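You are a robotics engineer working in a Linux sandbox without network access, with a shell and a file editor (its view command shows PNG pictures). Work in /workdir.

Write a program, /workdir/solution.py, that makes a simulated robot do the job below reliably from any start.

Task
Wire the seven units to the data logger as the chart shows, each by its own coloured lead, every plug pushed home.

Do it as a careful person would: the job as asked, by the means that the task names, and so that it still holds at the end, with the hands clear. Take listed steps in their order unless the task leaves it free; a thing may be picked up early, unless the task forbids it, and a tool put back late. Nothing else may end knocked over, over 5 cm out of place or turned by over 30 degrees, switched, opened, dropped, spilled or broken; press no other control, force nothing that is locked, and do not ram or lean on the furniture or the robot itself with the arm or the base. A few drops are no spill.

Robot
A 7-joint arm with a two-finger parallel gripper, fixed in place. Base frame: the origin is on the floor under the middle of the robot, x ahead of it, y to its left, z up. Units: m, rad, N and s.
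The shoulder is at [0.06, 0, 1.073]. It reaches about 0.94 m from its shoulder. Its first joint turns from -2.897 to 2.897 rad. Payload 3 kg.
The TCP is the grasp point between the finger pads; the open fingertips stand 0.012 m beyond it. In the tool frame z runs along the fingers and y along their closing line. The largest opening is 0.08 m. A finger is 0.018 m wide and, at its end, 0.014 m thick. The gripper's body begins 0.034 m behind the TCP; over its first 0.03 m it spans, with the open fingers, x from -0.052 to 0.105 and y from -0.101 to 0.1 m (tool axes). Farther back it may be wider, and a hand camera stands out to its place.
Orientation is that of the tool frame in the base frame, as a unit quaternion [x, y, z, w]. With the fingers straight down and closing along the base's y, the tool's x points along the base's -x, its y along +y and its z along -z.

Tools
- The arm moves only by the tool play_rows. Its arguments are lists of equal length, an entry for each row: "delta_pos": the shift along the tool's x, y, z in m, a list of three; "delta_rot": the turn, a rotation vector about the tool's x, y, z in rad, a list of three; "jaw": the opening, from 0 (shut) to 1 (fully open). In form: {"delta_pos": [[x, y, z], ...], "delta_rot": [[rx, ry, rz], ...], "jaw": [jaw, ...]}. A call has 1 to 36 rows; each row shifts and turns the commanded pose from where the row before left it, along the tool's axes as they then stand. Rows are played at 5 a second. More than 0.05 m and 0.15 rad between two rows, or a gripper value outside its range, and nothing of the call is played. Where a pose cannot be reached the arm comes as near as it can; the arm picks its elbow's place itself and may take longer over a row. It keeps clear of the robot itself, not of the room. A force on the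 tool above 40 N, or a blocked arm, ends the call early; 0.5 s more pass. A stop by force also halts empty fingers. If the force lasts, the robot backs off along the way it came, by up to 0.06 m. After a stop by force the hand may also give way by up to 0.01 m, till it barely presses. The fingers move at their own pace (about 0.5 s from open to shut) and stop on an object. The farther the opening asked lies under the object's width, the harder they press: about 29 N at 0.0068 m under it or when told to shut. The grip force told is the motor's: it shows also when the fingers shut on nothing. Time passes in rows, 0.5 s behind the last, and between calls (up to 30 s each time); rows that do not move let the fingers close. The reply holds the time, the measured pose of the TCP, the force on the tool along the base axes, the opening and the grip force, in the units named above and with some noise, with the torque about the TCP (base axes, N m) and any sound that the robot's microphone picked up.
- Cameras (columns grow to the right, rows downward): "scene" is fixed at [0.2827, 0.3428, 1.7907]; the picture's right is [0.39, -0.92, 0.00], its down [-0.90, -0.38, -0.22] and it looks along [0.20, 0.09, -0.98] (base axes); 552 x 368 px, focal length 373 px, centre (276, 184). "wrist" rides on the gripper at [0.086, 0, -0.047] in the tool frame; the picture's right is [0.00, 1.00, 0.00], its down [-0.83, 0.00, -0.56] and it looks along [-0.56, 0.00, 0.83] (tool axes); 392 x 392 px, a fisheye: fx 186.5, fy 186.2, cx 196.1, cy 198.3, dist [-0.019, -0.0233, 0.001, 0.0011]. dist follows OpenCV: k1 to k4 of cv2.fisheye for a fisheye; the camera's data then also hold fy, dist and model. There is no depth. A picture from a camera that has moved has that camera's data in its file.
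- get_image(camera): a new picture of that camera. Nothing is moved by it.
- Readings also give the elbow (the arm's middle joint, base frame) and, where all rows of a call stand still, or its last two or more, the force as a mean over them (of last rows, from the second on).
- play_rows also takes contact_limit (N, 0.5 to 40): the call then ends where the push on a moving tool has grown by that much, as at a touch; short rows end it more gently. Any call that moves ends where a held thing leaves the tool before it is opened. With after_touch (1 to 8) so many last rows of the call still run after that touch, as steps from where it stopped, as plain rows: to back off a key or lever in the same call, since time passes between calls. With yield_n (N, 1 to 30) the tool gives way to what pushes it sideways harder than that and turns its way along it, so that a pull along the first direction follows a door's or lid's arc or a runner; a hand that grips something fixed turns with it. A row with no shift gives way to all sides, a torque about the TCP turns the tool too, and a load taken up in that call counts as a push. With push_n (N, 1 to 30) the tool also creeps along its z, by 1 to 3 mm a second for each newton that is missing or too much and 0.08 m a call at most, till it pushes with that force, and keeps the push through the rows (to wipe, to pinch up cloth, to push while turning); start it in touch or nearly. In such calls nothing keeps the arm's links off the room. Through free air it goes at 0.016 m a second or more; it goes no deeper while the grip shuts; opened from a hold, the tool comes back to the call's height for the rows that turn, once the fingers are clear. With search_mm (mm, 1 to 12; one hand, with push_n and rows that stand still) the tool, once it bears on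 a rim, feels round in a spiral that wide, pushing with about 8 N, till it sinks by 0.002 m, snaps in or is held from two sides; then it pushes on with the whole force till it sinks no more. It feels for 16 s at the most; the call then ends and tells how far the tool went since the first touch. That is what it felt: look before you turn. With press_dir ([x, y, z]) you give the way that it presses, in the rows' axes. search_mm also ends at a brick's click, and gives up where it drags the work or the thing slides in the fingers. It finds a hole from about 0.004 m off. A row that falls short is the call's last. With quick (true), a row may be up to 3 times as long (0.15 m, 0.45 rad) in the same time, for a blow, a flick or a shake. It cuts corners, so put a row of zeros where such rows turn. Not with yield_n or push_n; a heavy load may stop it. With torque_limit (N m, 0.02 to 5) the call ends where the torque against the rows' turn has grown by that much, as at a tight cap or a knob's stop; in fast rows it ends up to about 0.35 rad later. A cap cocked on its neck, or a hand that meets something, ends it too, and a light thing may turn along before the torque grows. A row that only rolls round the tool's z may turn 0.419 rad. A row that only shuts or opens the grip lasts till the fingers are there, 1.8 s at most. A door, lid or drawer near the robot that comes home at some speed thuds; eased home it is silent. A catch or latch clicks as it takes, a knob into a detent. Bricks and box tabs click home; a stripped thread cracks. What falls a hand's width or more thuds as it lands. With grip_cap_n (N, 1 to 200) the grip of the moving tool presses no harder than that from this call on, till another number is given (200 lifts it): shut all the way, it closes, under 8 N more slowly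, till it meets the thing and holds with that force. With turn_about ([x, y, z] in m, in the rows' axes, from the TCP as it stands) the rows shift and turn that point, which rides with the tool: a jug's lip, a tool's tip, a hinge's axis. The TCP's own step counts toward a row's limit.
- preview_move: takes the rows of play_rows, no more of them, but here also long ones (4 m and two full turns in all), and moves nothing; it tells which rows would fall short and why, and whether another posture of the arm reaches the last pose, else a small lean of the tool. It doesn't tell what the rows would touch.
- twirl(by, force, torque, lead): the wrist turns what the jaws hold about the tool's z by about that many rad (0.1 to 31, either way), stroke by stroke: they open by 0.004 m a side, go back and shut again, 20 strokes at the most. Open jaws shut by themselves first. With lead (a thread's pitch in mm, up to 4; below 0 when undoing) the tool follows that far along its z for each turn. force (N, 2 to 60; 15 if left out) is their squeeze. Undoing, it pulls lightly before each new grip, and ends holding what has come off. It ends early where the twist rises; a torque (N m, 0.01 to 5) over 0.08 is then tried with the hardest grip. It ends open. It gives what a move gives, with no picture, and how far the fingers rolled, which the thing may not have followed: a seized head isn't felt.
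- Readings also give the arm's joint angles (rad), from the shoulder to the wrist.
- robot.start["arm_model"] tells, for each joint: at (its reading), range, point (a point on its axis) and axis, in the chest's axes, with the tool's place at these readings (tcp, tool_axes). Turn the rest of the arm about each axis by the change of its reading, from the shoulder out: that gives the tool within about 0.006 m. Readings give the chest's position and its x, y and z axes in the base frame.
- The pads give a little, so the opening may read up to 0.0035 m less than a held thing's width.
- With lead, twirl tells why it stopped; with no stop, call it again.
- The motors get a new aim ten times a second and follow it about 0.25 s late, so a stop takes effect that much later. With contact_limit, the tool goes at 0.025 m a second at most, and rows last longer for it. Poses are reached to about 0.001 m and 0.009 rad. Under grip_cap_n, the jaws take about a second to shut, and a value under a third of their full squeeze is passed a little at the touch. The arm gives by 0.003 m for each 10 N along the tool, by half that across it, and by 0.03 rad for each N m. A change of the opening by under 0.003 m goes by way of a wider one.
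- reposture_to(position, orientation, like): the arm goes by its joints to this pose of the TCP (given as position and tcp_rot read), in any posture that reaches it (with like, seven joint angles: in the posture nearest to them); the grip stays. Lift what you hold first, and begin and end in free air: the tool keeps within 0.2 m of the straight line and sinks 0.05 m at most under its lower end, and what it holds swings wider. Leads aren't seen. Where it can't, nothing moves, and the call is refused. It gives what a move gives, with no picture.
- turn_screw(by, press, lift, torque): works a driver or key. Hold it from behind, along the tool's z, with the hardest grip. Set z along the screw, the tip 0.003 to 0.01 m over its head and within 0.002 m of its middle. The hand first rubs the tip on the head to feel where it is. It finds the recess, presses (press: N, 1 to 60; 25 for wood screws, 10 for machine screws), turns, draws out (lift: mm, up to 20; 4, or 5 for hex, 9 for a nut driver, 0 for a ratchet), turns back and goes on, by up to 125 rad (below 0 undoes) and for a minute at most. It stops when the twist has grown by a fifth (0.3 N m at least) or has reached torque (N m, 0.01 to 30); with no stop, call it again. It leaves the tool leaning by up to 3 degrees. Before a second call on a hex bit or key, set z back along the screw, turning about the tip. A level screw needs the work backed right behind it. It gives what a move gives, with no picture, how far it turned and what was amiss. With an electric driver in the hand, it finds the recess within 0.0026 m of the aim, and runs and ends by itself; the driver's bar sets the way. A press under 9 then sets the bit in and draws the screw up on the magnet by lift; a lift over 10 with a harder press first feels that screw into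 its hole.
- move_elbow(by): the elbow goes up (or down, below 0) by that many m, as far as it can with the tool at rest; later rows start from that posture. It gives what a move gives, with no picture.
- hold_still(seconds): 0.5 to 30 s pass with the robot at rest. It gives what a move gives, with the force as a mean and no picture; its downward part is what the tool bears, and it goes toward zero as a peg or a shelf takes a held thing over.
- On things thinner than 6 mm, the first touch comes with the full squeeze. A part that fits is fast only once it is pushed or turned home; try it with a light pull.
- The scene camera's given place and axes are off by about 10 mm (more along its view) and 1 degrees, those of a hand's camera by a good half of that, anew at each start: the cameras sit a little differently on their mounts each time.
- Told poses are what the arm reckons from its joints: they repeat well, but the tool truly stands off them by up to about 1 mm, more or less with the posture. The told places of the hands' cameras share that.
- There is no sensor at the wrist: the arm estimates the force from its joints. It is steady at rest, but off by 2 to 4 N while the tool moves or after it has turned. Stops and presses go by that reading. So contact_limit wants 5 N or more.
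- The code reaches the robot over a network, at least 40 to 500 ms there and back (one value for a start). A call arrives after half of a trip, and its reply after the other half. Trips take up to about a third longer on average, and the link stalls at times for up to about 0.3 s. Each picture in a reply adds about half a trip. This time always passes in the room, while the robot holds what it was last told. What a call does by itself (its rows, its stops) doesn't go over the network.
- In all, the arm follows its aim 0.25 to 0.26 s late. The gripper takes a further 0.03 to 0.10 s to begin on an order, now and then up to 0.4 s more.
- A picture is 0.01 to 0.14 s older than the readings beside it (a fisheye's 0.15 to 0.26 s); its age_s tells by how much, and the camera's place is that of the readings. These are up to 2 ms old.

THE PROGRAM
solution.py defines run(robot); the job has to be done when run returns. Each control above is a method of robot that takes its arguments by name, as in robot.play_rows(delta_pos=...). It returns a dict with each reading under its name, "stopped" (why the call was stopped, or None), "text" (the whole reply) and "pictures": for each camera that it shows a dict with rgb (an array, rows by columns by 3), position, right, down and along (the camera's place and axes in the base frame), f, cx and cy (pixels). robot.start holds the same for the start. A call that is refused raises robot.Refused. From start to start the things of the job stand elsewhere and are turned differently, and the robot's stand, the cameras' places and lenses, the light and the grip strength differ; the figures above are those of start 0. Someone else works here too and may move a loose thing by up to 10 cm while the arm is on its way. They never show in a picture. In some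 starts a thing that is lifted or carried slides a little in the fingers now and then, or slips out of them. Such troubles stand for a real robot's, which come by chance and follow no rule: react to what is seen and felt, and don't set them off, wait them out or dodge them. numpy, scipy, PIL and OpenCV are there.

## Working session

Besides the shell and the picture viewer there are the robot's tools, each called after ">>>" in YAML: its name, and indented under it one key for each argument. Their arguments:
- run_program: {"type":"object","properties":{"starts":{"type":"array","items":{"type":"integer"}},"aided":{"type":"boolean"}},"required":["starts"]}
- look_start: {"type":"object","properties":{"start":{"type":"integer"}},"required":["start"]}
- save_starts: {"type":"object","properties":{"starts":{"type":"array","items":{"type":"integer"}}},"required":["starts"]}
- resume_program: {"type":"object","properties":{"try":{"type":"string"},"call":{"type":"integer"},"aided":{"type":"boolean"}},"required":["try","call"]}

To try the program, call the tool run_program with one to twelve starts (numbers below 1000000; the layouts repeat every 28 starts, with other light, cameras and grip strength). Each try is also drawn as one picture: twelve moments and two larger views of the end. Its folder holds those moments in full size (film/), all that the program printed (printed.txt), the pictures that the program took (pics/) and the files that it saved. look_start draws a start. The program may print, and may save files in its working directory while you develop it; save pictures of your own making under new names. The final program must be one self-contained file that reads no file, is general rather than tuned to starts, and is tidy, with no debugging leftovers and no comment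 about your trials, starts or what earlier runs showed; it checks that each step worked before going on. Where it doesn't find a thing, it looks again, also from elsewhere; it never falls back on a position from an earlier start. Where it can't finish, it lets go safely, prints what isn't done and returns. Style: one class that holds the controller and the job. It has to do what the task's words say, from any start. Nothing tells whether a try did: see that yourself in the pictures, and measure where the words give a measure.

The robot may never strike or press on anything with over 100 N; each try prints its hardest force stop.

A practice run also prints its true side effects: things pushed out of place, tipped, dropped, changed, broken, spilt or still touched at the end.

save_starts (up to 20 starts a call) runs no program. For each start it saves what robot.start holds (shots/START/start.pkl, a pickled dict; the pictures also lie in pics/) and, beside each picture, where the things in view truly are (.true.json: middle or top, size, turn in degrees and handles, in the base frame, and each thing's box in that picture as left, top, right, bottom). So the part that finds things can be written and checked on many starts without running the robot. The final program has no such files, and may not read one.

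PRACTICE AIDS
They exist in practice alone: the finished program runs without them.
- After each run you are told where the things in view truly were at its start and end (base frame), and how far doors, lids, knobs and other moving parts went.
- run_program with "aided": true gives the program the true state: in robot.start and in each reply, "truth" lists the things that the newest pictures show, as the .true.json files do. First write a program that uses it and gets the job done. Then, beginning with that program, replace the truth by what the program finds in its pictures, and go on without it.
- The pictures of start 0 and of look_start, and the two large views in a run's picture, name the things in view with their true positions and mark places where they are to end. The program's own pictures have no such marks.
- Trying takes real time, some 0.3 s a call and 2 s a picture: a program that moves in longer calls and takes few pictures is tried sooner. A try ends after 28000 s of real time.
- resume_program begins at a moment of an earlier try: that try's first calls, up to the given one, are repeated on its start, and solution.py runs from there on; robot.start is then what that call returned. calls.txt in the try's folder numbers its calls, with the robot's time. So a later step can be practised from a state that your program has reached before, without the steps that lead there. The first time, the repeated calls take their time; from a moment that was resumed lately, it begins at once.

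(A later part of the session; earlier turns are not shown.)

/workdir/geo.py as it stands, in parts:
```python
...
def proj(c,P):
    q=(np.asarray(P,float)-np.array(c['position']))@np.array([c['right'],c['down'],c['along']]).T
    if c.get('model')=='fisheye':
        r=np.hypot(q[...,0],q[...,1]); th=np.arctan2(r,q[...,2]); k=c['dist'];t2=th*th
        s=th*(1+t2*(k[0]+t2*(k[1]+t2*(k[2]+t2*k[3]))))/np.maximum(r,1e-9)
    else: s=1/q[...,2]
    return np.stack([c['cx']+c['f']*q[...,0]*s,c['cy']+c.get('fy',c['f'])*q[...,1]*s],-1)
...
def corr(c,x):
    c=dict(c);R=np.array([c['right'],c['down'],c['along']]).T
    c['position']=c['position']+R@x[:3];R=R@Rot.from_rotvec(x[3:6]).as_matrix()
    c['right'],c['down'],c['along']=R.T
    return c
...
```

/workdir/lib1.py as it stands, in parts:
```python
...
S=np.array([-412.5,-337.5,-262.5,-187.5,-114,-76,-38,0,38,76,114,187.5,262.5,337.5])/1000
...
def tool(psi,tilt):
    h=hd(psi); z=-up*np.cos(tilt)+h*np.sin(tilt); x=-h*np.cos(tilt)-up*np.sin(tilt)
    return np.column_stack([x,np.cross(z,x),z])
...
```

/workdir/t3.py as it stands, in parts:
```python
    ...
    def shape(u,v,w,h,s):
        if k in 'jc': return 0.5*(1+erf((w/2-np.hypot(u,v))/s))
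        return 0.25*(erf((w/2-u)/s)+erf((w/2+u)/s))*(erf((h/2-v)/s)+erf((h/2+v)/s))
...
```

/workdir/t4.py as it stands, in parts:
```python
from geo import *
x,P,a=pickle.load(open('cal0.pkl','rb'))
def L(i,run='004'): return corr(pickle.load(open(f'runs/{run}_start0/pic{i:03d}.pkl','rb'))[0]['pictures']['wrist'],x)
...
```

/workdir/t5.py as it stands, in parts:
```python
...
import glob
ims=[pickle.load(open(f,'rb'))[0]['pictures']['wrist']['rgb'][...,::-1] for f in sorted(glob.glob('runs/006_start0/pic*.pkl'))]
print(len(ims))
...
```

>>> resume_program:
  try: "runs/006_start0"
  call: 53
  aided: true

```text
start 0: the program ran to its end; ended at 126 s after 24 calls; force stops 0; side effects: rig yellow lead a is still touched; picture: runs/007_start0/film.png
truly, at the start (base frame, m): red lead middle [0.348, 0.452, 0.745]; red plug middle [0.413, 0.588, 0.746], turned -30.0 degrees; red plug middle [0.423, 0.54, 0.747], turned -16.0 degrees; green lead middle [0.187, 0.62, 0.743]; green plug middle [0.3, 0.693, 0.746], turned -67.0 degrees; green plug middle [0.319, 0.649, 0.746], turned -67.0 degrees; yellow lead middle [0.458, 0.371, 0.744]; yellow plug middle [0.575, 0.45, 0.746], turned -62.0 degrees; yellow plug middle [0.584, 0.412, 0.746], turned -60.0 degrees; blue lead middle [0.353, 0.392, 0.744]; blue plug middle [0.435, 0.477, 0.747], turned -66.0 degrees; blue plug middle [0.478, 0.471, 0.747], turned -49.0 degrees; white lead middle [0.674, 0.16, 0.743]; white plug middle [0.757, 0.267, 0.746], turned -28.0 degrees; white plug middle [0.715, 0.289, 0.746], turned -28.0 degrees; purple lead middle [0.509, 0.35, 0.744]
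truly, at the end (base frame, m): red lead middle [0.343, 0.461, 0.743]; red plug middle [0.41, 0.585, 0.746], turned -31.0 degrees; red plug middle [0.438, 0.553, 0.746], turned -34.0 degrees; green lead middle [0.181, 0.645, 0.743]; green plug middle [0.301, 0.694, 0.746], turned -91.0 degrees; green plug middle [0.319, 0.649, 0.746], turned -68.0 degrees; yellow lead middle [0.43, 0.461, 0.754]; yellow plug middle [0.462, 0.624, 0.78], turned -45.0 degrees; yellow plug middle [0.591, 0.443, 0.746], turned -79.0 degrees; blue plug middle [0.437, 0.5, 0.747], turned -56.0 degrees; blue plug middle [0.478, 0.471, 0.747], turned -53.0 degrees; white lead middle [0.674, 0.16, 0.743]; white plug middle [0.757, 0.267, 0.746], turned -28.0 degrees; white plug middle [0.715, 0.289, 0.746], turned -28.0 degrees; purple lead middle [0.475, 0.418, 0.749]; purple plug middle [0.565, 0.329, 0.747], turned -118.0 degrees
1 []
    yellow [([-262.0, -13.0, 39.0], 0, 93, 14), ([-43.0, -50.0, 6.0], -34, 89, 13)]
pull 100.8 [-261.9  -16.2   49.7] F [ 1.3 -6.2  1. ] 0.0111 []
    yellow [([-262.0, -13.0, 39.0], 0, 93, 14), ([-43.0, -50.0, 6.0], -34, 89, 13)]
pull 102.1 [-262.   -16.3   49.6] F [-0.  -0.7 -1.1] 0.0111 []
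    yellow [([-262.0, -13.0, 39.0], 0, 93, 15), ([-43.0, -50.0, 6.0], -34, 89, 13)]
pull 103.4 [-261.9  -16.4   49.6] F [ 0.1  2.4 -3. ] 0.0111 []
    yellow [([-262.0, -13.0, 39.0], 0, 93, 15), ([-43.0, -50.0, 6.0], -34, 89, 13)]
pull 104.7 [-262.   -16.4   49.5] F [ 0.7  4.6 -1.7] 0.0111 []
    yellow [([-262.0, -13.0, 39.0], 0, 93, 15), ([-43.0, -50.0, 6.0], -34, 89, 13)]
pull 106.0 [-261.9  -16.5   49.5] F [-0.4  9.5 -2.7] 0.0111 []
    yellow [([-262.0, -13.0, 39.0], 0, 94, 15), ([-43.0, -50.0, 6.0], -34, 89, 13)]
pull 107.2 [-261.9  -16.6   49.5] F [-0.6 11.7 -3. ] 0.0111 []
    yellow [([-263.0, -14.0, 39.0], 0, 94, 15), ([-43.0, -50.0, 6.0], -34, 89, 13)]
pull 108.5 [-261.9  -16.6   49.5] F [-0.7 11.4 -2.9] 0.0111 []
    yellow [([-263.0, -14.0, 39.0], 0, 94, 15), ([-43.0, -50.0, 6.0], -34, 89, 13)]
pull 109.8 [-262.   -18.1   49.4] F [-1.4 11.9 -2.8] 0.0111 []
    yellow [([-263.0, -15.0, 39.0], 0, 94, 15), ([-43.0, -50.0, 6.0], -34, 89, 12)]
pull 111.0 [-261.7  -19.5   49.3] F [-1.6 12.1 -3.4] 0.0111 []
    yellow [([-263.0, -17.0, 39.0], 0, 94, 15), ([-43.0, -50.0, 6.0], -34, 89, 12)]
pull 112.3 [-262.   -23.8   49.3] F [-0.7  6.6 -2.1] 0.0111 []
    yellow [([-263.0, -21.0, 39.0], 0, 93, 15), ([-43.0, -50.0, 6.0], -34, 89, 13)]
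search 125.7 [-261.7  -15.7   50.9] F [-0.9 -9.2 -0.6] 0.0111 ['the tool went since the first touch: [0.005, 0.0046, 0.0016]', 'stopped in row 2: it sank and bears again, or is held from two sides; ']
    yellow [([-262.0, -13.0, 40.0], 0, 90, 12), ([-43.0, -50.0, 6.0], -34, 89, 13)]
time_s: 125.7
position: [0.4605, 0.6221, 0.7909]
tcp_rot: [-0.382, 0.918, 0.048, 0.092]
wrist_force: [-2.4, -2.0, 0.3]
mean force: [-7.19, -5.85, -0.58]
moment: [-0.04, -0.24, 0.07]
width: 0.0111
finger_force: 29.1
joint angles: [0.791, 0.906, 0.243, 1.527, -0.394, 0.546, 0.456]
elbow: [0.2551, 0.226, 1.205]
joints allow a turn about the tool's z of: [2.269, -4.363]
the tool went since the first touch: [0.005, 0.0046, 0.0016]
chest position: [-0.0002, -0.0001, 1.073]
chest axes: [[1.0, 0.0, 0.0], [0.0, 1.0, 0.0001], [0.0, -0.0001, 1.0]]
stopped in row 2: it sank and bears again, or is held from two sides; the commanded pose is now the measured one
```

```bash
cd /workdir; cat runs/007*/printed.txt | cut -c1-250 | head -32
```

```text
start 83.0 [-261.9  -20.    49.3] F [-0.7 -1.7 -0.8] 0.0111 ['stopped in row 8: the force on the tool changed by as much as was aske']
push 84.3 [-261.9  -20.    49.4] F [ 0.5 -5.3 -0.7] 0.0111 []
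    yellow [([-263.0, -17.0, 39.0], 0, 93, 15), ([-43.0, -50.0, 6.0], -34, 88, 13)]
push 85.6 [-261.9  -20.    49.4] F [ 0.7 -5.5 -0.8] 0.0111 []
    yellow [([-263.0, -17.0, 39.0], 0, 93, 15), ([-43.0, -50.0, 6.0], -34, 88, 13)]
push 86.8 [-261.9  -20.    49.4] F [ 0.4 -8.4 -0.2] 0.0111 []
    yellow [([-263.0, -17.0, 39.0], 0, 93, 15), ([-43.0, -50.0, 6.0], -34, 88, 13)]
push 88.1 [-261.9  -19.9   49.5] F [  1.6 -13.1   0.8] 0.0111 []
    yellow [([-263.0, -17.0, 39.0], 0, 93, 14), ([-43.0, -50.0, 6.0], -34, 88, 13)]
push 89.4 [-261.9  -19.8   49.5] F [  1.3 -15.9   1.8] 0.0111 []
    yellow [([-263.0, -17.0, 39.0], 0, 93, 14), ([-43.0, -50.0, 6.0], -34, 88, 13)]
push 90.7 [-262.1  -17.6   49.7] F [  0.9 -13.6   1.1] 0.0111 []
    yellow [([-262.0, -15.0, 39.0], 0, 93, 14), ([-43.0, -50.0, 6.0], -34, 89, 13)]
push 91.9 [-261.7  -16.9   49.8] F [  1.9 -13.6   1.7] 0.0111 ['heard: snap']
    yellow [([-263.0, -14.0, 39.0], 0, 93, 14), ([-43.0, -50.0, 6.0], -34, 89, 13)]
push 93.2 [-261.7  -16.1   49.9] F [  2.1 -14.2   2.1] 0.0111 []
    yellow [([-262.0, -13.0, 39.0], 0, 93, 14), ([-43.0, -50.0, 6.0], -34, 89, 13)]
push 94.5 [-262.   -16.1   49.8] F [  2.1 -18.9   3.3] 0.0111 []
    yellow [([-262.0, -13.0, 39.0], 0, 93, 14), ([-43.0, -50.0, 6.0], -34, 89, 13)]
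pull 97.0 [-262.   -16.1   49.8] F [  2.3 -16.    2.3] 0.0111 []
    yellow [([-262.0, -13.0, 39.0], 0, 93, 14), ([-43.0, -50.0, 6.0], -34, 89, 13)]
pull 98.3 [-262.   -16.1   49.8] F [  2.8 -12.9   1.7] 0.0111 []
    yellow [([-262.0, -13.0, 39.0], 0, 93, 14), ([-43.0, -50.0, 6.0], -34, 89, 13)]
pull 99.6 [-262.   -16.1   49.7] F [ 0.9 -8.4  0. ] 0.0111 []
    yellow [([-262.0, -13.0, 39.0], 0, 93, 14), ([-43.0, -50.0, 6.0], -34, 89, 13)]
pull 100.8 [-261.9  -16.2   49.7] F [ 1.3 -6.2  1. ] 0.0111 []
    yellow [([-262.0, -13.0, 39.0], 0, 93, 14), ([-43.0, -50.0, 6.0], -34, 89, 13)]
pull 102.1 [-262.   -16.3   49.6] F [-0.  -0.7 -1.1] 0.0111 []
    yellow [([-262.0, -13.0, 39.0], 0, 93, 15), ([-43.0, -50.0, 6.0], -34, 89, 13)]
pull 103.4 [-261.9  -16.4   49.6] F [ 0.1  2.4 -3. ] 0.0111 []
    yellow [([-262.0, -13.0, 39.0], 0, 93, 15), ([-43.0, -50.0, 6.0], -34, 89, 13)]
pull 104.7 [-262.   -16.4   49.5] F [ 0.7  4.6 -1.7] 0.0111 []
```

```bash
cd /workdir; cat > t6.py <<'E'
from geo import *
O=np.array([0.6562,0.4477,0.74]);a=np.array([0.7055,-0.7087,0]);n=np.cross(up,a)
x,_,_=pickle.load(open('cal0.pkl','rb'))
c=pickle.load(open('shots/0/start.pkl','rb'))['pictures']['scene']
w=corr(pickle.load(open('runs/003_start0/pic000.pkl','rb'))[0]['pictures']['wrist'],x)
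w2=corr(pickle.load(open('runs/006_start0/pic000.pkl','rb'))[0]['pictures']['wrist'],x)
out=[]
U,V=np.meshgrid(np.arange(-0.5,0.45,0.0006),np.arange(0.13,-0.05,-0.0006))
for cam in (c,w,w2):
    uv=proj(cam,O+U[...,None]*a+V[...,None]*n+0.078*up).astype(np.float32)
    im=cv2.remap(cam['rgb'],uv[...,0],uv[...,1],cv2.INTER_CUBIC)[...,::-1].copy()
    for s in range(-50,46,5): cv2.putText(im,f'|{s}',(int((s/100+0.5)/0.0006)-2,295),0,0.4,(0,255,255))
    for d in range(0,13,2): cv2.putText(im,f'-{d}',(0,int((0.13-d/100)/0.0006)+4),0,0.4,(0,255,255))
    out.append(im)
U,V=np.meshgrid(np.arange(-0.5,0.45,0.0006),np.arange(0.15,-0.02,-0.0006))
for cam in (corr(pickle.load(open('runs/004_start0/pic004.pkl','rb'))[0]['pictures']['wrist'],x),w2):
    uv=proj(cam,O+U[...,None]*a+V[...,None]*up).astype(np.float32)
    im=cv2.remap(cam['rgb'],uv[...,0],uv[...,1],cv2.INTER_CUBIC)[...,::-1].copy()
    for d in range(0,15,2): cv2.putText(im,f'-{d}',(700,int((0.15-d/100)/0.0006)+4),0,0.4,(0,255,255))
    out.append(im)
cv2.imwrite('v/a.png',np.vstack(out))
E
python3 t6.py
```

```text
(no output)
```

View /workdir/v/a.png

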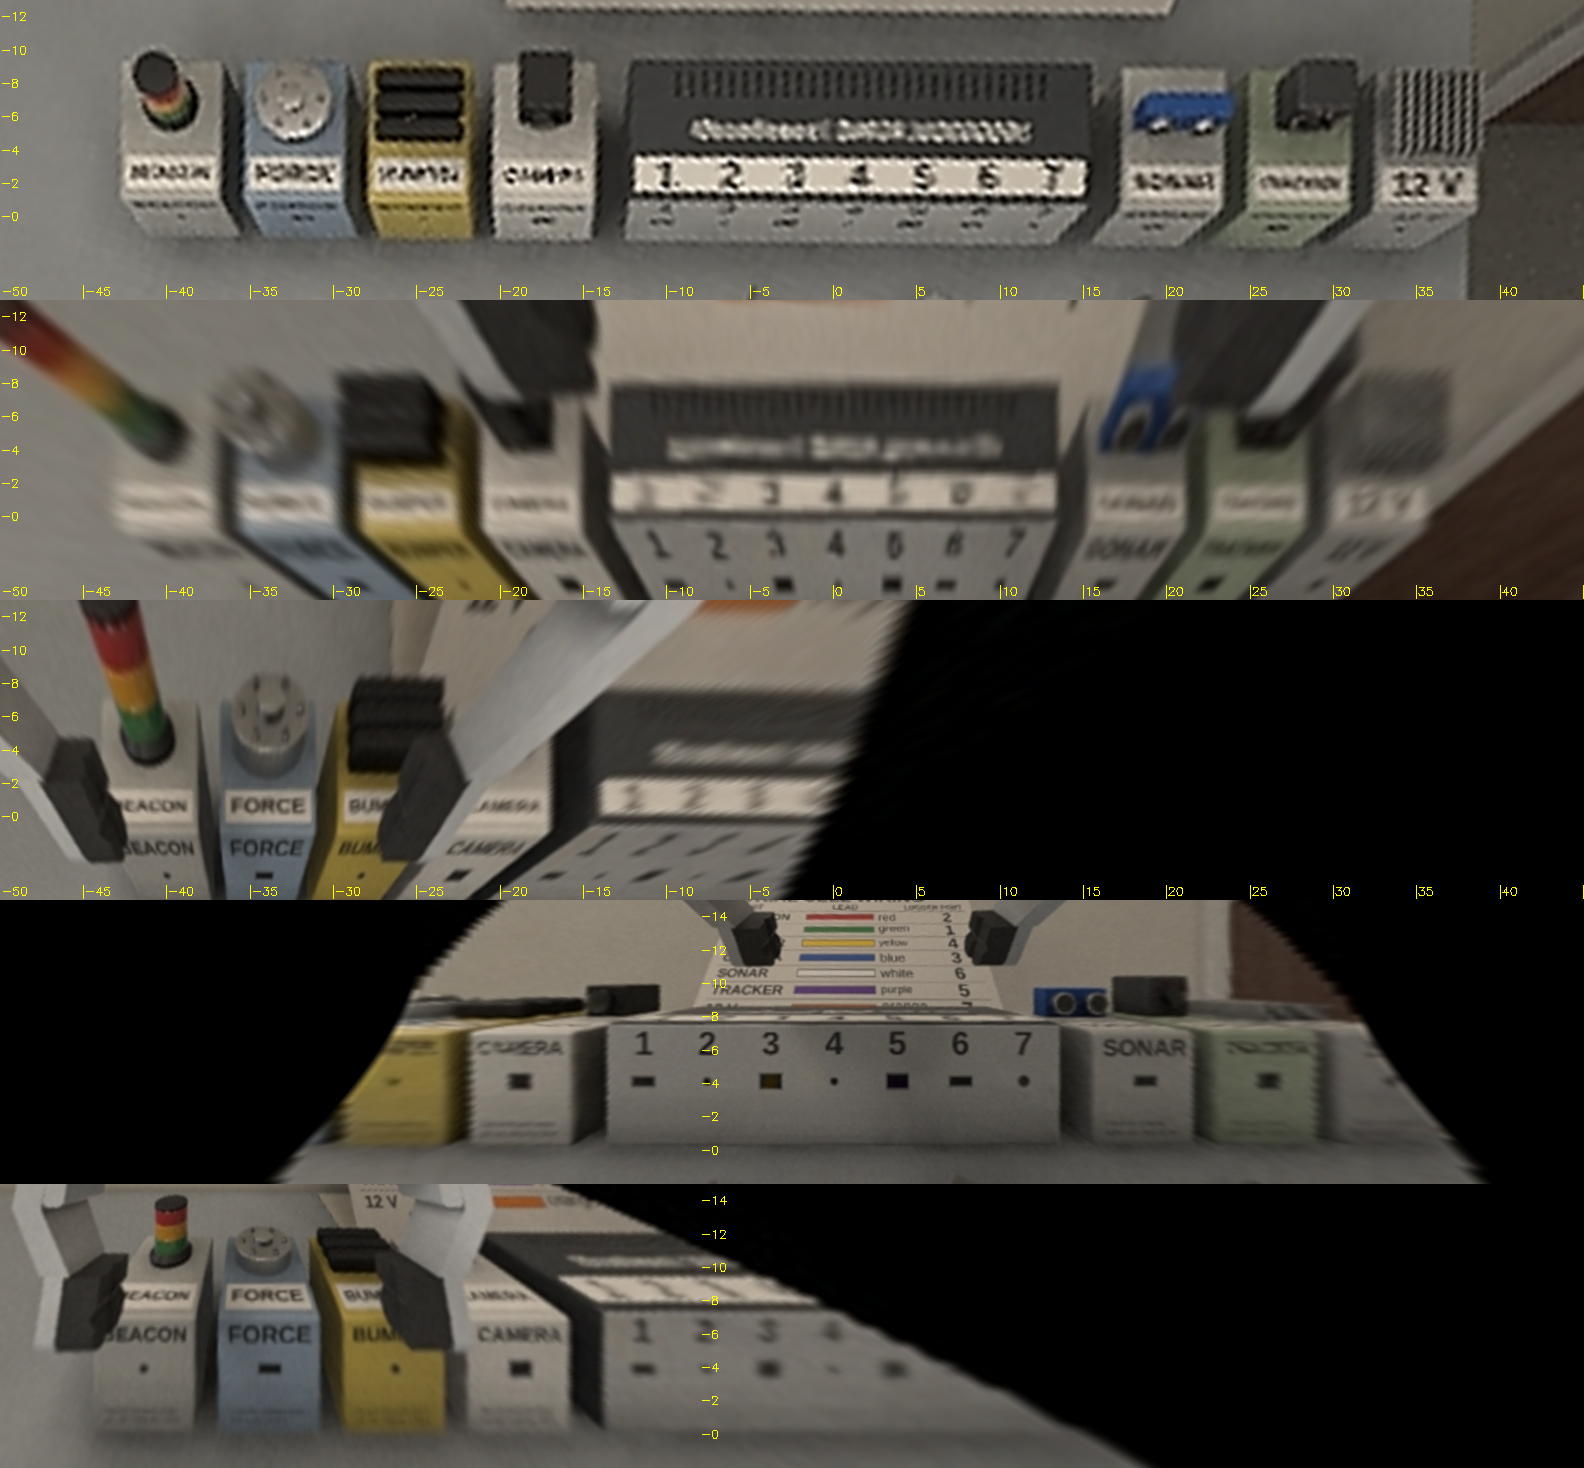

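```bash
cd /workdir; cat > t7.py <<'E'
from geo import *
import time
def find_row(c,table=0.74):
    cell=0.005;g=np.arange(-1.15,1.15,cell);X,Y=np.meshgrid(g,g)
    P=np.stack([X,Y,0*X+table+0.073],-1)
    uv=proj(c,P).astype(np.float32);ahead=(P-c['position'])@c['along']>0.1
    im=cv2.remap(c['rgb'].astype(np.float32),uv[...,0],uv[...,1],cv2.INTER_LINEAR)+1
    ok=ahead&(im.sum(2)>12)
    im/=np.median(im[ok],0)
    r,gg,b=np.moveaxis(np.log(im+0.1),2,0)
    F=np.dstack([gg,np.minimum(r,gg)-b,b-r,gg-(r+b)/2])*ok[...,None]
    F=np.clip(F,[-1,-0.2,-0.3,-0.2],[0.5,0.8,0.4,0.2]).astype(np.float32)
    best=[];N=len(g);mid=1.15/cell
    for deg in range(0,360,2):
        G=cv2.warpAffine(F,cv2.getRotationMatrix2D((mid,mid),deg,1),(N,N))
        def mean(ch,s,w,d0,d1):
            m=cv2.blur(G[...,ch],(round(w/cell),round((d1-d0)/cell)))
            return np.roll(m,(-round((d0+d1)/2/cell),-round(s/cell)),(0,1))
        terms=[(mean(0,s,0.08,0.003,0.022)-mean(0,s,0.08,0.03,0.075))/0.8 for s in (-0.09,0,0.09)]
        for ch,s,k in ((1,-0.2625,0.3),(2,-0.3375,0.15),(3,0.2625,0.05)):
            m=mean(ch,s,0.06,-0.02,0.07)
            terms.append((m-np.maximum(np.roll(m,15,1),np.roll(m,-15,1)))/k)
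        sc=sum(np.tanh(t) for t in terms)
        i,j=np.unravel_index(sc.argmax(),sc.shape);t=np.radians(deg)
        best.append((sc[i,j],deg,g[j]*np.array([np.cos(t),np.sin(t)])+g[i]*np.array([-np.sin(t),np.cos(t)]),[round(float(x[i,j]),1) for x in terms]))
    best.sort(key=lambda b:-b[0])
    b=best[0];sec=[x for x in best if abs((x[1]-b[1]+180)%360-180)>12 or np.linalg.norm(x[2]-b[2])>0.06][0]
    return b,sec
out=[]
for i in range(28):
    c=pickle.load(open(f'shots/{i}/start.pkl','rb'))['pictures']['scene'];t0=time.time()
    b,sec=find_row(c);t=np.radians(b[1]);a=np.array([np.cos(t),np.sin(t),0]);n=np.cross(up,a);O=np.array([*b[2],0.74])
    sh=np.array([0.06,0,0.74])-O
    print(i,round(b[0],2),b[1],b[2].round(3),b[3],'second',round(sec[0],2),'shoulder',(sh@a).round(2),(sh@n).round(2),round(time.time()-t0,1))
    U,V=np.meshgrid(np.arange(-0.52,0.48,0.002),np.arange(0.13,-0.05,-0.002))
    uv=proj(c,O+U[...,None]*a+V[...,None]*n+0.074*up).astype(np.float32)
    im=cv2.remap(c['rgb'],uv[...,0],uv[...,1],cv2.INTER_CUBIC)[...,::-1].copy()
    for s in [-412.5,-337.5,-262.5,-187.5,-114,0,114,187.5,262.5,337.5]: cv2.circle(im,(int((s/1000+0.52)/0.002),65),2,(0,0,255),-1)
    out.append(im)
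out+=[out[0]*0]*2
cv2.imwrite('v/a.png',np.vstack([np.hstack(out[i*3:i*3+3]) for i in range(10)]))
E
python3 t7.py
```

```text
0 4.15 314 [0.68  0.448] [0.9, 0.9, 1.0, 0.6, 0.8, 0.9] second 2.3 shoulder -0.11 -0.76 2.1
1 4.27 316 [0.646 0.489] [0.9, 1.0, 1.0, 1.0, 1.0, 0.5] second 2.97 shoulder -0.08 -0.76 2.5
2 4.31 316 [0.558 0.427] [1.0, 1.1, 1.1, 0.9, 1.0, 0.6] second 2.9 shoulder -0.06 -0.65 2.2
3 4.27 314 [0.666 0.268] [1.0, 1.0, 1.1, 0.7, 0.8, 0.8] second 2.64 shoulder -0.23 -0.62 1.8
4 3.41 316 [0.627 0.354] [0.7, 0.8, 0.8, 0.8, 0.5, 0.5] second 2.86 shoulder -0.16 -0.65 2.1
5 4.22 316 [0.548 0.437] [1.0, 1.0, 1.1, 0.7, 0.8, 0.7] second 2.54 shoulder -0.05 -0.65 1.7
6 4.28 316 [0.652 0.351] [1.0, 1.0, 0.9, 0.8, 1.0, 0.8] second 2.87 shoulder -0.18 -0.66 1.8
7 3.81 314 [0.713 0.334] [0.9, 0.8, 0.8, 0.7, 0.9, 0.5] second 2.98 shoulder -0.21 -0.7 1.8
8 3.97 316 [0.64  0.404] [0.8, 0.9, 0.9, 0.8, 0.9, 0.6] second 3.1 shoulder -0.14 -0.69 2.0
9 4.24 316 [0.691 0.327] [1.1, 1.0, 1.1, 0.6, 0.9, 0.8] second 2.52 shoulder -0.23 -0.67 2.2
10 3.69 270 [ 0.685 -0.135] [0.8, 0.9, 0.9, 0.9, 0.7, 0.3] second 2.92 shoulder -0.13 -0.62 1.9
11 3.85 316 [0.542 0.367] [0.7, 0.8, 1.0, 1.0, 0.9, 0.4] second 3.48 shoulder -0.09 -0.6 2.0
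12 4.08 314 [0.679 0.405] [1.0, 0.9, 1.0, 0.6, 0.8, 0.8] second 2.61 shoulder -0.14 -0.73 2.1
13 4.37 316 [0.649 0.284] [1.0, 1.0, 1.0, 0.8, 0.9, 0.9] second 2.76 shoulder -0.23 -0.61 2.1
14 3.89 316 [0.627 0.52 ] [1.0, 0.9, 0.9, 0.6, 0.9, 0.4] second 3.68 shoulder -0.05 -0.77 1.8
15 4.22 316 [0.701 0.352] [1.0, 1.0, 1.1, 0.8, 0.8, 0.6] second 2.77 shoulder -0.22 -0.7 1.8
16 4.27 314 [0.625 0.346] [1.0, 1.0, 1.0, 0.8, 0.8, 0.8] second 2.53 shoulder -0.14 -0.65 2.3
17 4.41 316 [0.714 0.409] [1.0, 0.9, 1.0, 0.8, 1.0, 0.9] second 2.69 shoulder -0.19 -0.75 2.3
18 4.41 270 [ 0.74  -0.125] [1.0, 1.0, 1.1, 0.9, 1.0, 0.8] second 2.86 shoulder -0.12 -0.68 2.3
19 4.26 314 [0.647 0.381] [1.0, 1.0, 0.9, 0.8, 0.8, 0.8] second 2.54 shoulder -0.13 -0.69 2.3
20 4.19 314 [0.598 0.403] [0.9, 0.9, 0.9, 0.8, 0.8, 0.8] second 3.65 shoulder -0.08 -0.67 2.3
21 3.73 314 [0.678 0.37 ] [0.9, 0.9, 0.9, 0.6, 0.8, 0.4] second 3.01 shoulder -0.16 -0.7 2.3
22 4.18 316 [0.62  0.347] [1.0, 0.9, 1.0, 0.8, 0.8, 0.7] second 3.21 shoulder -0.16 -0.64 2.3
23 4.29 314 [0.633 0.389] [1.0, 1.0, 1.1, 0.8, 0.8, 0.8] second 2.68 shoulder -0.12 -0.68 2.2
24 4.41 316 [0.541 0.402] [1.0, 1.0, 1.1, 0.8, 1.1, 0.8] second 2.81 shoulder -0.07 -0.62 2.2
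25 4.13 314 [0.665 0.218] [1.0, 1.0, 0.9, 0.7, 0.9, 0.7] second 2.69 shoulder -0.26 -0.59 2.2
26 4.15 314 [0.607 0.336] [1.0, 0.9, 0.9, 0.7, 0.8, 0.9] second 2.53 shoulder -0.14 -0.63 2.4
27 4.15 316 [0.659 0.309] [0.9, 1.0, 0.9, 0.9, 1.0, 0.6] second 3.13 shoulder -0.22 -0.64 2.6
```

View /workdir/v/a.png

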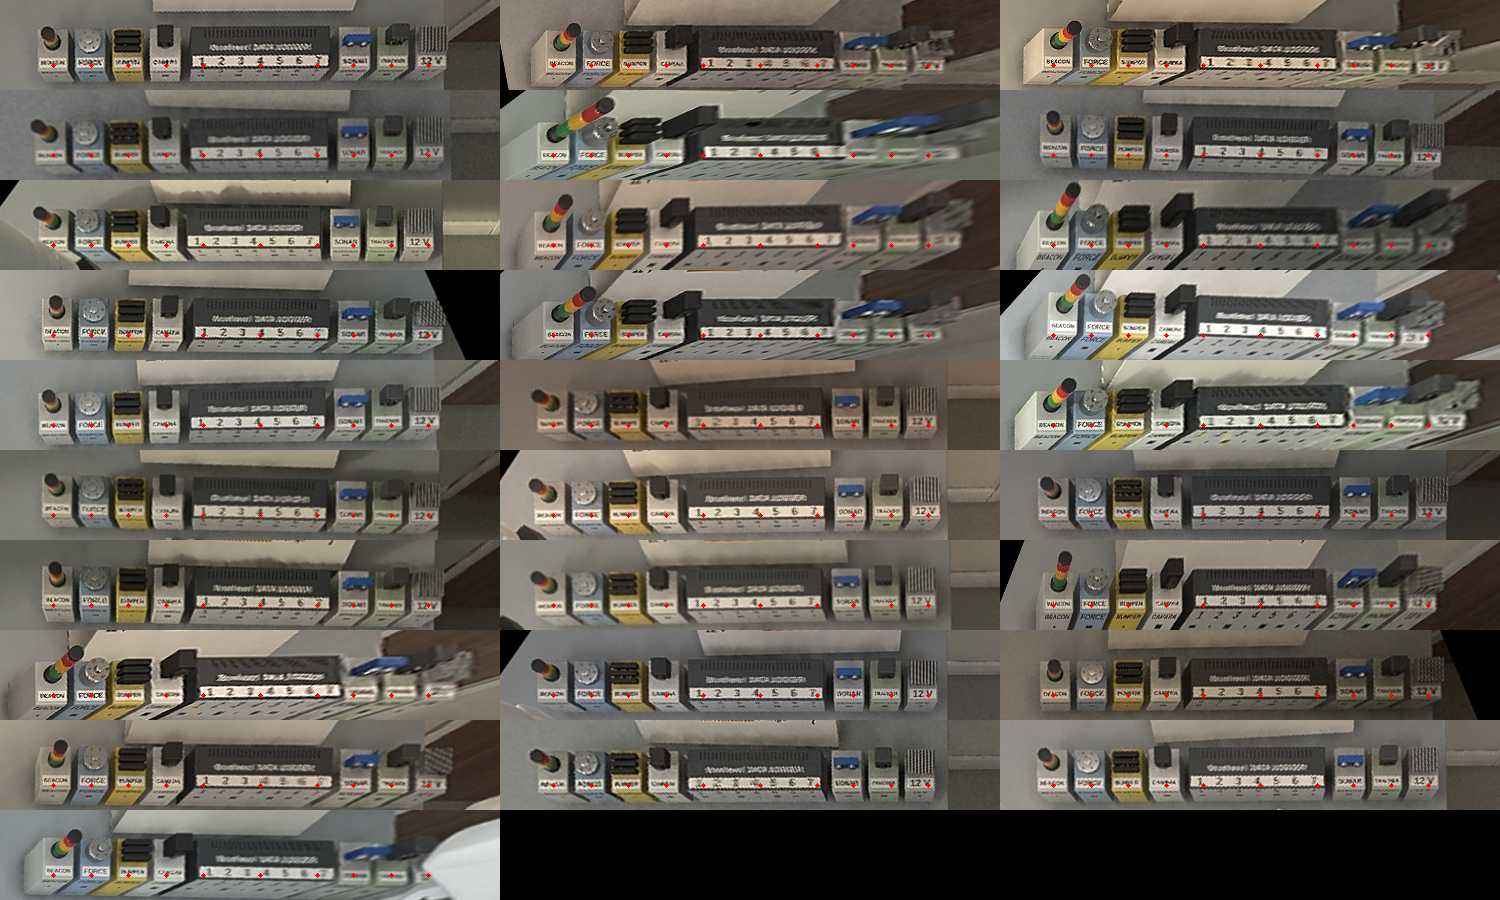

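```bash
cd /workdir; mkdir -p src; cat > src/a_head.py <<'E'
"""Wire seven units to a data logger, each by its own coloured lead.

Places are given in the bench frame: x runs along the row of devices, y into their front
faces and z up from the table, with the origin under the logger's middle port.
"""
from collections import namedtuple
from itertools import permutations, product
from types import SimpleNamespace

import cv2
import numpy as np
from scipy.optimize import least_squares, linear_sum_assignment
from scipy.spatial.transform import Rotation

UP = np.array([0.0, 0.0, 1.0])
AHEAD = np.array([0.0, 1.0, 0.0])

# The equipment. A kind of plug: its body, the length of its metal tip and its socket's mouth.
Kind = namedtuple("Kind", "width height tip mouth round")
JACK = Kind(0.012, 0.012, 0.014, (0.0044, 0.0044), True)
BARREL = Kind(0.013, 0.013, 0.011, (0.0064, 0.0064), True)
FLAT = Kind(0.018, 0.012, 0.009, (0.0133, 0.0057), False)
TALL = Kind(0.016, 0.014, 0.013, (0.0132, 0.0091), False)
BODY, SLEEVE, BEVEL, CABLE = 0.028, 0.010, 0.002, 0.47
LEADS = {"red": JACK, "green": FLAT, "yellow": JACK, "blue": TALL,
         "white": FLAT, "purple": TALL, "orange": BARREL}
HUES = {"red": 0, "orange": 23, "yellow": 48, "green": 122, "blue": 218, "purple": 275}
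Socket = namedtuple("Socket", "name x kind")
UNITS = [Socket("BEACON", -0.4125, JACK), Socket("FORCE", -0.3375, FLAT),
         Socket("BUMPER", -0.2625, JACK), Socket("CAMERA", -0.1875, TALL),
         Socket("SONAR", 0.1875, FLAT), Socket("TRACKER", 0.2625, TALL),
         Socket("12 V", 0.3375, BARREL)]
PORTS = [Socket(f"port {i + 1}", 0.038 * (i - 3), kind)
         for i, kind in enumerate((FLAT, JACK, TALL, JACK, TALL, FLAT, BARREL))]
SOCKET_Z, HOUSING_Z, ROW_ENDS = 0.040, 0.076, (-0.444, 0.369)
USUAL_TABLE_Z = 0.74

TILT = 0.24
FAST, SLOW = 0.045, 0.004


class Wiring:
    class Failed(Exception):
        """A step that did not work."""

    def __init__(self, robot):
        self.robot = robot
        self.reply = robot.start
        self.origin, self.axes = np.array([0.0, 0.0, USUAL_TABLE_Z]), np.eye(3)
        self.mount = np.zeros(6)
        self.jaw = 1.0
        self.aim = self.measured()

E
cat > src/b_motion.py <<'E'
    # ---------------------------------------------------------------- moving

    @staticmethod
    def forward(heading):
        return np.array([-np.sin(heading), np.cos(heading), 0.0])

    @staticmethod
    def hand(heading=0.0, tilt=TILT):
        """The tool's axes: fingers down and leaning ahead by tilt, the camera behind them."""
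        turn = Rotation.from_euler("xz", [tilt, heading]).as_matrix()
        return turn @ np.array([[0.0, -1.0, 0.0], [-1.0, 0.0, 0.0], [0.0, 0.0, -1.0]])

    def measured(self):
        return np.array(self.reply["position"]), Rotation.from_quat(self.reply["tcp_rot"]).as_matrix()

    def on_bench(self, pose):
        return (pose[0] - self.origin) @ self.axes, self.axes.T @ pose[1]

    @property
    def place(self):
        return self.on_bench(self.aim)[0]

    @property
    def turn(self):
        return self.on_bench(self.aim)[1]

    def rows(self, legs):
        """Rows through the legs (place, axes or None, step), and the pose where they end."""
        place, turn = self.on_bench(self.aim)
        shifts, turns = [], []
        for goal, axes, step in legs:
            way = np.asarray(goal, float) - place
            spin = np.zeros(3) if axes is None else Rotation.from_matrix(turn.T @ axes).as_rotvec()
            count = int(np.ceil(max(1, np.linalg.norm(way) / step, np.linalg.norm(spin) / 0.14)))
            for _ in range(count):
                shifts.append((way @ turn / count).tolist())
                turns.append((spin / count).tolist())
                turn = turn @ Rotation.from_rotvec(spin / count).as_matrix()
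            place = place + way
        return shifts, turns, (self.origin + self.axes @ place, self.axes @ turn)

    def move(self, *legs, jaw=None, rest=0, **options):
        """Play the legs, then rest rows. Tells whether nothing stopped the arm."""
        if jaw is not None:
            self.jaw = float(np.clip(jaw / 0.08, 0, 1))
        shifts, turns, end = self.rows(legs)
        shifts, turns = shifts + [[0, 0, 0]] * rest, turns + [[0, 0, 0]] * rest
        for i in range(0, len(shifts), 36):
            part = slice(i, i + 36)
            self.reply = self.robot.play_rows(delta_pos=shifts[part], delta_rot=turns[part],
                                              jaw=[self.jaw] * len(shifts[part]), **options)
            if self.reply["stopped"]:
                self.aim = self.measured()
                return False
        self.aim = end
        place, turn = self.measured()
        free = np.linalg.norm(self.reply["wrist_force"]) < 5
        astray = np.linalg.norm(place - end[0]) > 0.0015 or np.abs(turn - end[1]).max() > 0.015
        if free and astray:
            self.aim = place, turn
        return True

    def travel(self, goal, axes, clear=0.11, **options):
        """Go to a pose by way of a height that clears the leads."""
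        here, goal = self.place, np.asarray(goal, float)
        legs = [(np.r_[here[:2], clear], None, FAST)] if here[2] < clear - 0.005 else []
        if goal[2] < clear - 0.005:
            legs.append((np.r_[goal[:2], clear], axes, FAST))
        if not self.move(*legs, (goal, axes, FAST), **options):
            raise self.Failed("the arm was stopped on its way")

E
cat > src/c_camera.py <<'E'
    # ---------------------------------------------------------------- pictures

    def look(self, camera="wrist"):
        return self.view(self.robot.get_image(camera=camera)["pictures"][camera])

    def view(self, picture):
        axes = np.column_stack([picture["right"], picture["down"], picture["along"]])
        return SimpleNamespace(
            rgb=picture["rgb"].astype(np.float32), position=np.array(picture["position"]), axes=axes,
            focal=np.array([picture["f"], picture.get("fy", picture["f"])]),
            centre=np.array([picture["cx"], picture["cy"]]), dist=picture.get("dist"), leads=None)

    def eye(self, view):
        """The camera's place and axes on the bench, with its mount put right."""
        mount = np.zeros(6) if view.dist is None else self.mount
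        return self.on_bench((view.position + view.axes @ mount[:3],
                              view.axes @ Rotation.from_rotvec(mount[3:]).as_matrix()))

    def project(self, view, points):
        """Pixels of bench points; those out of sight come to lie far outside the picture."""
        place, axes = self.eye(view)
        local = (np.asarray(points, float) - place) @ axes
        if view.dist is None:
            scale, seen = 1 / np.maximum(local[..., 2], 1e-3), local[..., 2] > 0.05
        else:
            off = np.maximum(np.hypot(local[..., 0], local[..., 1]), 1e-9)
            angle = np.arctan2(off, local[..., 2])
            scale = angle * np.polyval([*view.dist[::-1], 1], angle ** 2) / off
            seen = angle < 1.06
        pixels = view.centre + view.focal * local[..., :2] * scale[..., None]
        return np.where(seen[..., None], pixels, -1000.0)

    @staticmethod
    def pick(image, pixels, method=cv2.INTER_LINEAR):
        return cv2.remap(image, pixels.astype(np.float32), None, method)

    @staticmethod
    def grid(xs, ys, zs):
        """Bench points on a lattice, without the axes that hold a single value."""
        return np.squeeze(np.stack(np.meshgrid(xs, ys, zs, indexing="ij"), -1).transpose(2, 1, 0, 3))

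E
cat > src/d_locate.py <<'E'
    # ---------------------------------------------------------------- finding the devices

    def row_guesses(self, view):
        """Likely bench frames (origin, angle), by the colours of the devices' tops."""
        cell, span = 0.005, 1.15
        line = np.arange(-span, span, cell)
        level = (self.grid(line, line, USUAL_TABLE_Z + HOUSING_Z) - self.origin) @ self.axes
        flat = self.pick(view.rgb, self.project(view, level)) + 1
        seen = flat.sum(2) > 12
        if not seen.any():
            return []
        red, green, blue = np.moveaxis(np.log(flat / np.median(flat[seen], 0) + 0.1), 2, 0)
        looks = np.dstack([green, np.minimum(red, green) - blue, blue - red, green - (red + blue) / 2])
        looks = np.clip(looks * seen[..., None], [-1, -0.2, -0.3, -0.2], [0.5, 0.8, 0.4, 0.2])
        looks = looks.astype(np.float32)

        def patch(image, x, width, near, far):
            mean = cv2.blur(image, (round(width / cell), round((far - near) / cell)))
            return np.roll(mean, (-round((near + far) / 2 / cell), -round(x / cell)), (0, 1))

        found = []
        for degrees in range(-180, 180, 2):
            spin = cv2.getRotationMatrix2D((span / cell, span / cell), degrees, 1)
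            light, *tints = cv2.split(cv2.warpAffine(looks, spin, looks.shape[:2]))
            score = sum(np.tanh((patch(light, x, 0.08, 0.003, 0.022) - patch(light, x, 0.08, 0.03, 0.075)) / 0.8)
                        for x in (-0.09, 0, 0.09))
            for tint, unit, strength in zip(tints, (2, 1, 5), (0.3, 0.15, 0.05)):
                own = patch(tint, UNITS[unit].x, 0.06, -0.02, 0.07)
                score += np.tanh((own - np.maximum(np.roll(own, 15, 1), np.roll(own, -15, 1))) / strength)
            score[(line < 0.45) | (line > 0.95)] = 0
            score[:, np.abs(line) > 0.45] = 0
            row, column = np.unravel_index(score.argmax(), score.shape)
            axes = Rotation.from_euler("z", degrees, degrees=True).as_matrix()
            found.append((score[row, column], axes @ [line[column], line[row], USUAL_TABLE_Z], axes))
        guesses = []
        for score, origin, axes in sorted(found, key=lambda guess: -guess[0]):
            if score > 2.8 and all(np.linalg.norm(origin - other) > 0.08 for other, _ in guesses):
                guesses.append((origin, axes))
        return guesses[:2]

    def mouth_scores(self, view, kind, xs, zs):
        """How much each point of the front faces looks like the mouth of such a socket."""
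        cell = xs[1] - xs[0]
        face = self.pick(view.rgb.mean(2), self.project(view, self.grid(xs, 0.0, zs)), cv2.INTER_CUBIC)
        half = [int((size / 2 + 0.0025) / cell) for size in kind.mouth]
        x, z = np.meshgrid(*(np.arange(-n, n + 1) * cell for n in half))
        if kind.round:
            outside = np.hypot(x, z) - kind.mouth[0] / 2
        else:
            outside = np.maximum(np.abs(x) - kind.mouth[0] / 2, np.abs(z) - kind.mouth[1] / 2)
        face = cv2.copyMakeBorder(face, half[1], half[1], half[0], half[0], cv2.BORDER_REPLICATE)
        scores = cv2.matchTemplate(face, np.tanh(outside / 0.0008).astype(np.float32), cv2.TM_CCOEFF_NORMED)
        return scores * (cv2.blur(face, (3, 3)) > 3)[half[1]:-half[1], half[0]:-half[0]]

    def find_mouth(self, view, socket, near, reach):
        """The middle of a socket's mouth on the front face, sought round (x, z), or None."""
        cell = 0.0004
        line = np.arange(-round((reach + 0.01) / cell), round((reach + 0.01) / cell) + 1) * cell
        scores = self.mouth_scores(view, socket.kind, near[0] + line, near[1] + line)
        within = np.hypot(*np.meshgrid(line, line)) < reach
        row, column = np.unravel_index((scores * within).argmax(), scores.shape)
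        if scores[row, column] < max(0.8, scores[row - 1:row + 2, column - 1:column + 2].max()):
            return None
        fine = [cell * (c - a) / (2 * (2 * b - a - c) + 1e-9)
                for a, b, c in (scores[row, column - 1:column + 2], scores[row - 1:row + 2, column])]
        return np.array([near[0] + line[column] + fine[0], 0, near[1] + line[row] + fine[1]])

    def sight_sockets(self, view, reach):
        """(view, socket, pixel) of the near sockets, matched as one pattern up to reach from its place."""
        eye = self.eye(view)[0]
        near = [s for s in UNITS + PORTS if abs(s.x - eye[0]) < 0.16]
        cell = 0.0005
        xs = eye[0] + np.arange(-0.25, 0.25, cell)
        zs = SOCKET_Z + np.arange(-reach - 0.01, reach + 0.01, cell)
        maps = {kind: cv2.dilate(self.mouth_scores(view, kind, xs, zs), np.ones((5, 5)))
                for kind in {s.kind for s in near}}
        count, best = int(2 * reach / cell), (0, None)
        for stretch, slope in product(np.linspace(-5, 5, 21) * reach, np.linspace(-0.045, 0.045, 7)):
            spots = [np.array([s.x + stretch * (s.x - eye[0]), SOCKET_Z + slope * (s.x - eye[0])]) for s in near]
            starts = [np.round((spot - reach - [xs[0], zs[0]]) / cell).astype(int) for spot in spots]
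            total = sum(np.maximum(maps[s.kind][j:j + count, i:i + count] - 0.5, 0)
                        for s, (i, j) in zip(near, starts))
            if total.max() > best[0]:
                shift = np.array(np.unravel_index(total.argmax(), total.shape))[::-1] * cell - reach
                best = total.max(), [spot + shift for spot in spots]
        mouths = [(s, self.find_mouth(view, s, spot, 0.003)) for s, spot in zip(near, best[1] or [])]
        return [(view, s, self.project(view, mouth)) for s, mouth in mouths if mouth is not None]

    def adjust(self, sights, guess):
        """Fit the bench frame and the camera's mount to the sighted sockets; gives the usual miss in pixels."""
        spread = np.array([0.03, 0.03, 0.01, 0.05] + [0.006] * 3 + [0.01] * 3)

        def misses(units):
            change = units * spread
            self.origin = guess[0] + change[:3]
            self.axes = guess[1] @ Rotation.from_rotvec(change[3] * UP).as_matrix()
            self.mount = change[4:]
            off = [self.project(view, [s.x, 0, SOCKET_Z]) - pixel for view, s, pixel in sights]
            return np.r_[np.clip(np.ravel(off), -50, 50) / 0.4, units]

        fit = least_squares(misses, np.zeros(10), loss="soft_l1", f_scale=2)
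        return 0.4 * np.median(np.abs(misses(fit.x)[:-10]))

    def calibrate(self, guess):
        """From a rough bench frame to a fine one, and to the camera's true mount."""
        (self.origin, self.axes), self.mount = guess, np.zeros(6)
        self.travel([0, -0.2, 0.26], self.hand(0, -0.1), clear=0.26, jaw=0.08, rest=1)
        closer = [g for g in self.row_guesses(self.look()) if np.linalg.norm(g[0] - guess[0]) < 0.15]
        self.origin, self.axes = guess = closer[0] if closer else guess
        sights = []
        for x, y, z, heading, tilt in ((0, -0.10, 0.12, 0, 0.25), (0, -0.06, 0.10, 0.6, 0.3),
                                       (0, -0.06, 0.13, 0, 0.65), (0, -0.06, 0.10, -0.6, 0.3),
                                       (0, -0.07, 0.13, 0, -0.1), (0.21, -0.09, 0.10, 0, 0.25),
                                       (-0.3, -0.08, 0.10, 0, 0.25)):
            self.travel([x, y, z], self.hand(heading, tilt), clear=0.09, rest=2)
            sights += self.sight_sockets(self.look(), 0.012 if sights else 0.03)
            if len(sights) < 5 or self.adjust(sights, guess) > 0.8:
                raise self.Failed("the sockets are not where the devices seemed to stand")
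        if len(sights) < 25:
            raise self.Failed("too few sockets were seen")

    def outlooks(self):
        """Pictures in which to seek the devices: the scene's, then the hand's from all round."""
        yield self.view(self.robot.start["pictures"]["scene"])
        for bearing in (0.5, -0.2, 1.2, -0.9):
            self.origin, self.axes = np.array([0.0, 0.0, USUAL_TABLE_Z]), np.eye(3)
            heading = bearing - np.pi / 2
            self.travel(0.45 * self.forward(heading) + 0.38 * UP, self.hand(heading, 0), clear=0.3, rest=1)
            yield self.look()
            yield self.look("scene")

    def find_devices(self):
        for view in self.outlooks():
            for guess in self.row_guesses(view):
                try:
                    return self.calibrate(guess)
                except self.Failed as why:
                    print(why)
        raise self.Failed("the logger and the units were not found")

E
cat > src/dev.py <<'E'


import pickle, time
np.set_printoptions(suppress=True, linewidth=200)
class Rec:
    def __init__(s, robot):
        s.r = robot; s.start = robot.start; s.Refused = robot.Refused; s.log = [('start', {}, robot.start)]
    def __getattr__(s, name):
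        def call(**kw):
            r = getattr(s.r, name)(**kw); s.log.append((name, kw, r))
            if r.get('stopped') and name == 'play_rows': print(f'   [{len(s.log)-1}] t={r["time_s"]} stop:', r['stopped'][:60], r['wrist_force'], 'snap' if 'snap' in r['text'] else '')
            return r
        return call
    def save(s): pickle.dump(s.log, open('log.pkl', 'wb'))
E
cat > src/x1.py <<'E'
def run(robot):
    rec=Rec(robot); w=Wiring(rec)
    try:
        w.find_devices()
        print('frame',w.origin.round(4),np.degrees(np.arctan2(w.axes[1,0],w.axes[0,0])).round(2),'mount',(w.mount*1000).round(1),'shoulder',((np.array([0.06,0,0])-w.origin)@w.axes).round(3))
        pickle.dump((w.origin,w.axes,w.mount),open('cal.pkl','wb'))
        for x in (-0.33,-0.05,0.22):
            w.travel([x,-0.08,0.15],w.hand(0,-0.25),rest=1); w.look()
        w.travel([0,-0.06,0.2],w.hand(0,0.6),rest=1); w.look()
        w.travel([0.15,-0.1,0.1],w.hand(),rest=1)
        for t in (0.24,0.35,0.5):
            a,b,_=w.rows([([0.3375,-0.05,0.05],w.hand(0,t),0.04),([0.3375,-0.012,0.05],None,0.01)])
            r=rec.preview_move(delta_pos=a,delta_rot=b,jaw=[1]*len(a)); print(t,{k:v for k,v in r.items() if k not in('truth',)})
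    finally: rec.save()
E
cat src/a_head.py src/b_motion.py src/c_camera.py src/d_locate.py src/dev.py src/x1.py > solution.py
cat > t8.py <<'E'
from geo import *
import solution as S, types, glob
rb=types.SimpleNamespace(start=pickle.load(open('shots/0/start.pkl','rb')))
w=S.Wiring(rb)
g=w.row_guesses(w.view(rb.start['pictures']['scene']));print([(o,a[:,0]) for o,a in g])
w.origin,w.axes=g[0]
g=w.row_guesses(w.view(pickle.load(open('runs/003_start0/pic000.pkl','rb'))[0]['pictures']['wrist']));print([(o,a[:,0]) for o,a in g])
w.origin,w.axes=g[0]
si=[]
for i in (0,2,4,3,1):
    v=w.view(pickle.load(open(f'runs/004_start0/pic{i:03d}.pkl','rb'))[0]['pictures']['wrist'])
    si+=w.sight_sockets(v,0.012 if si else 0.03);print(len(si),w.adjust(si,g[0]),w.origin,w.axes[:,0],w.mount*1000)
import lib1; print(w.hand(0.3,0.2)-lib1.tool(0.3,0.2))
E
time python3 t8.py
```

```text
[(array([0.6796706 , 0.44782573, 0.74      ]), array([ 0.69465837, -0.7193398 , -0.        ]))]
[(array([0.67813787, 0.45030993, 0.74      ]), array([ 0.7193398 , -0.69465837, -0.        ]))]
7 0.03997600935502277 [0.65602673 0.44252012 0.74671807] [ 0.70680575 -0.70740769  0.        ] [-0.35492198 -1.29403076  2.09478928  1.03159124  2.85612088  2.80092776]Traceback (most recent call last):
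  File "/workdir/t8.py", line 12, in <module>
    si+=w.sight_sockets(v,0.012 if si else 0.03);print(len(si),w.adjust(si,g[0]),w.origin,w.axes[:,0],w.mount*1000)
        ~~~~~~~~~~~~~~~^^^^^^^^^^^^^^^^^^^^^^^^^
  File "/workdir/solution.py", line 251, in sight_sockets
    mouths = [(s, self.find_mouth(view, s, spot, 0.003)) for s, spot in zip(near, best[1] or [])]
                  ~~~~~~~~~~~~~~~^^^^^^^^^^^^^^^^^^^^^^
  File "/workdir/solution.py", line 227, in find_mouth
    if scores[row, column] < max(0.8, scores[row - 1:row + 2, column - 1:column + 2].max()):
                                      ~~~~~~~~~~~~~~~~~~~~~~~~~~~~~~~~~~~~~~~~~~~~~~~~~~^^
    return umr_maximum(a, axis, None, out, keepdims, initial, where)
ValueError: zero-size array to reduction operation maximum which has no identity

real	0m5.303s
user	0m5.607s
sys	0m0.501s
```

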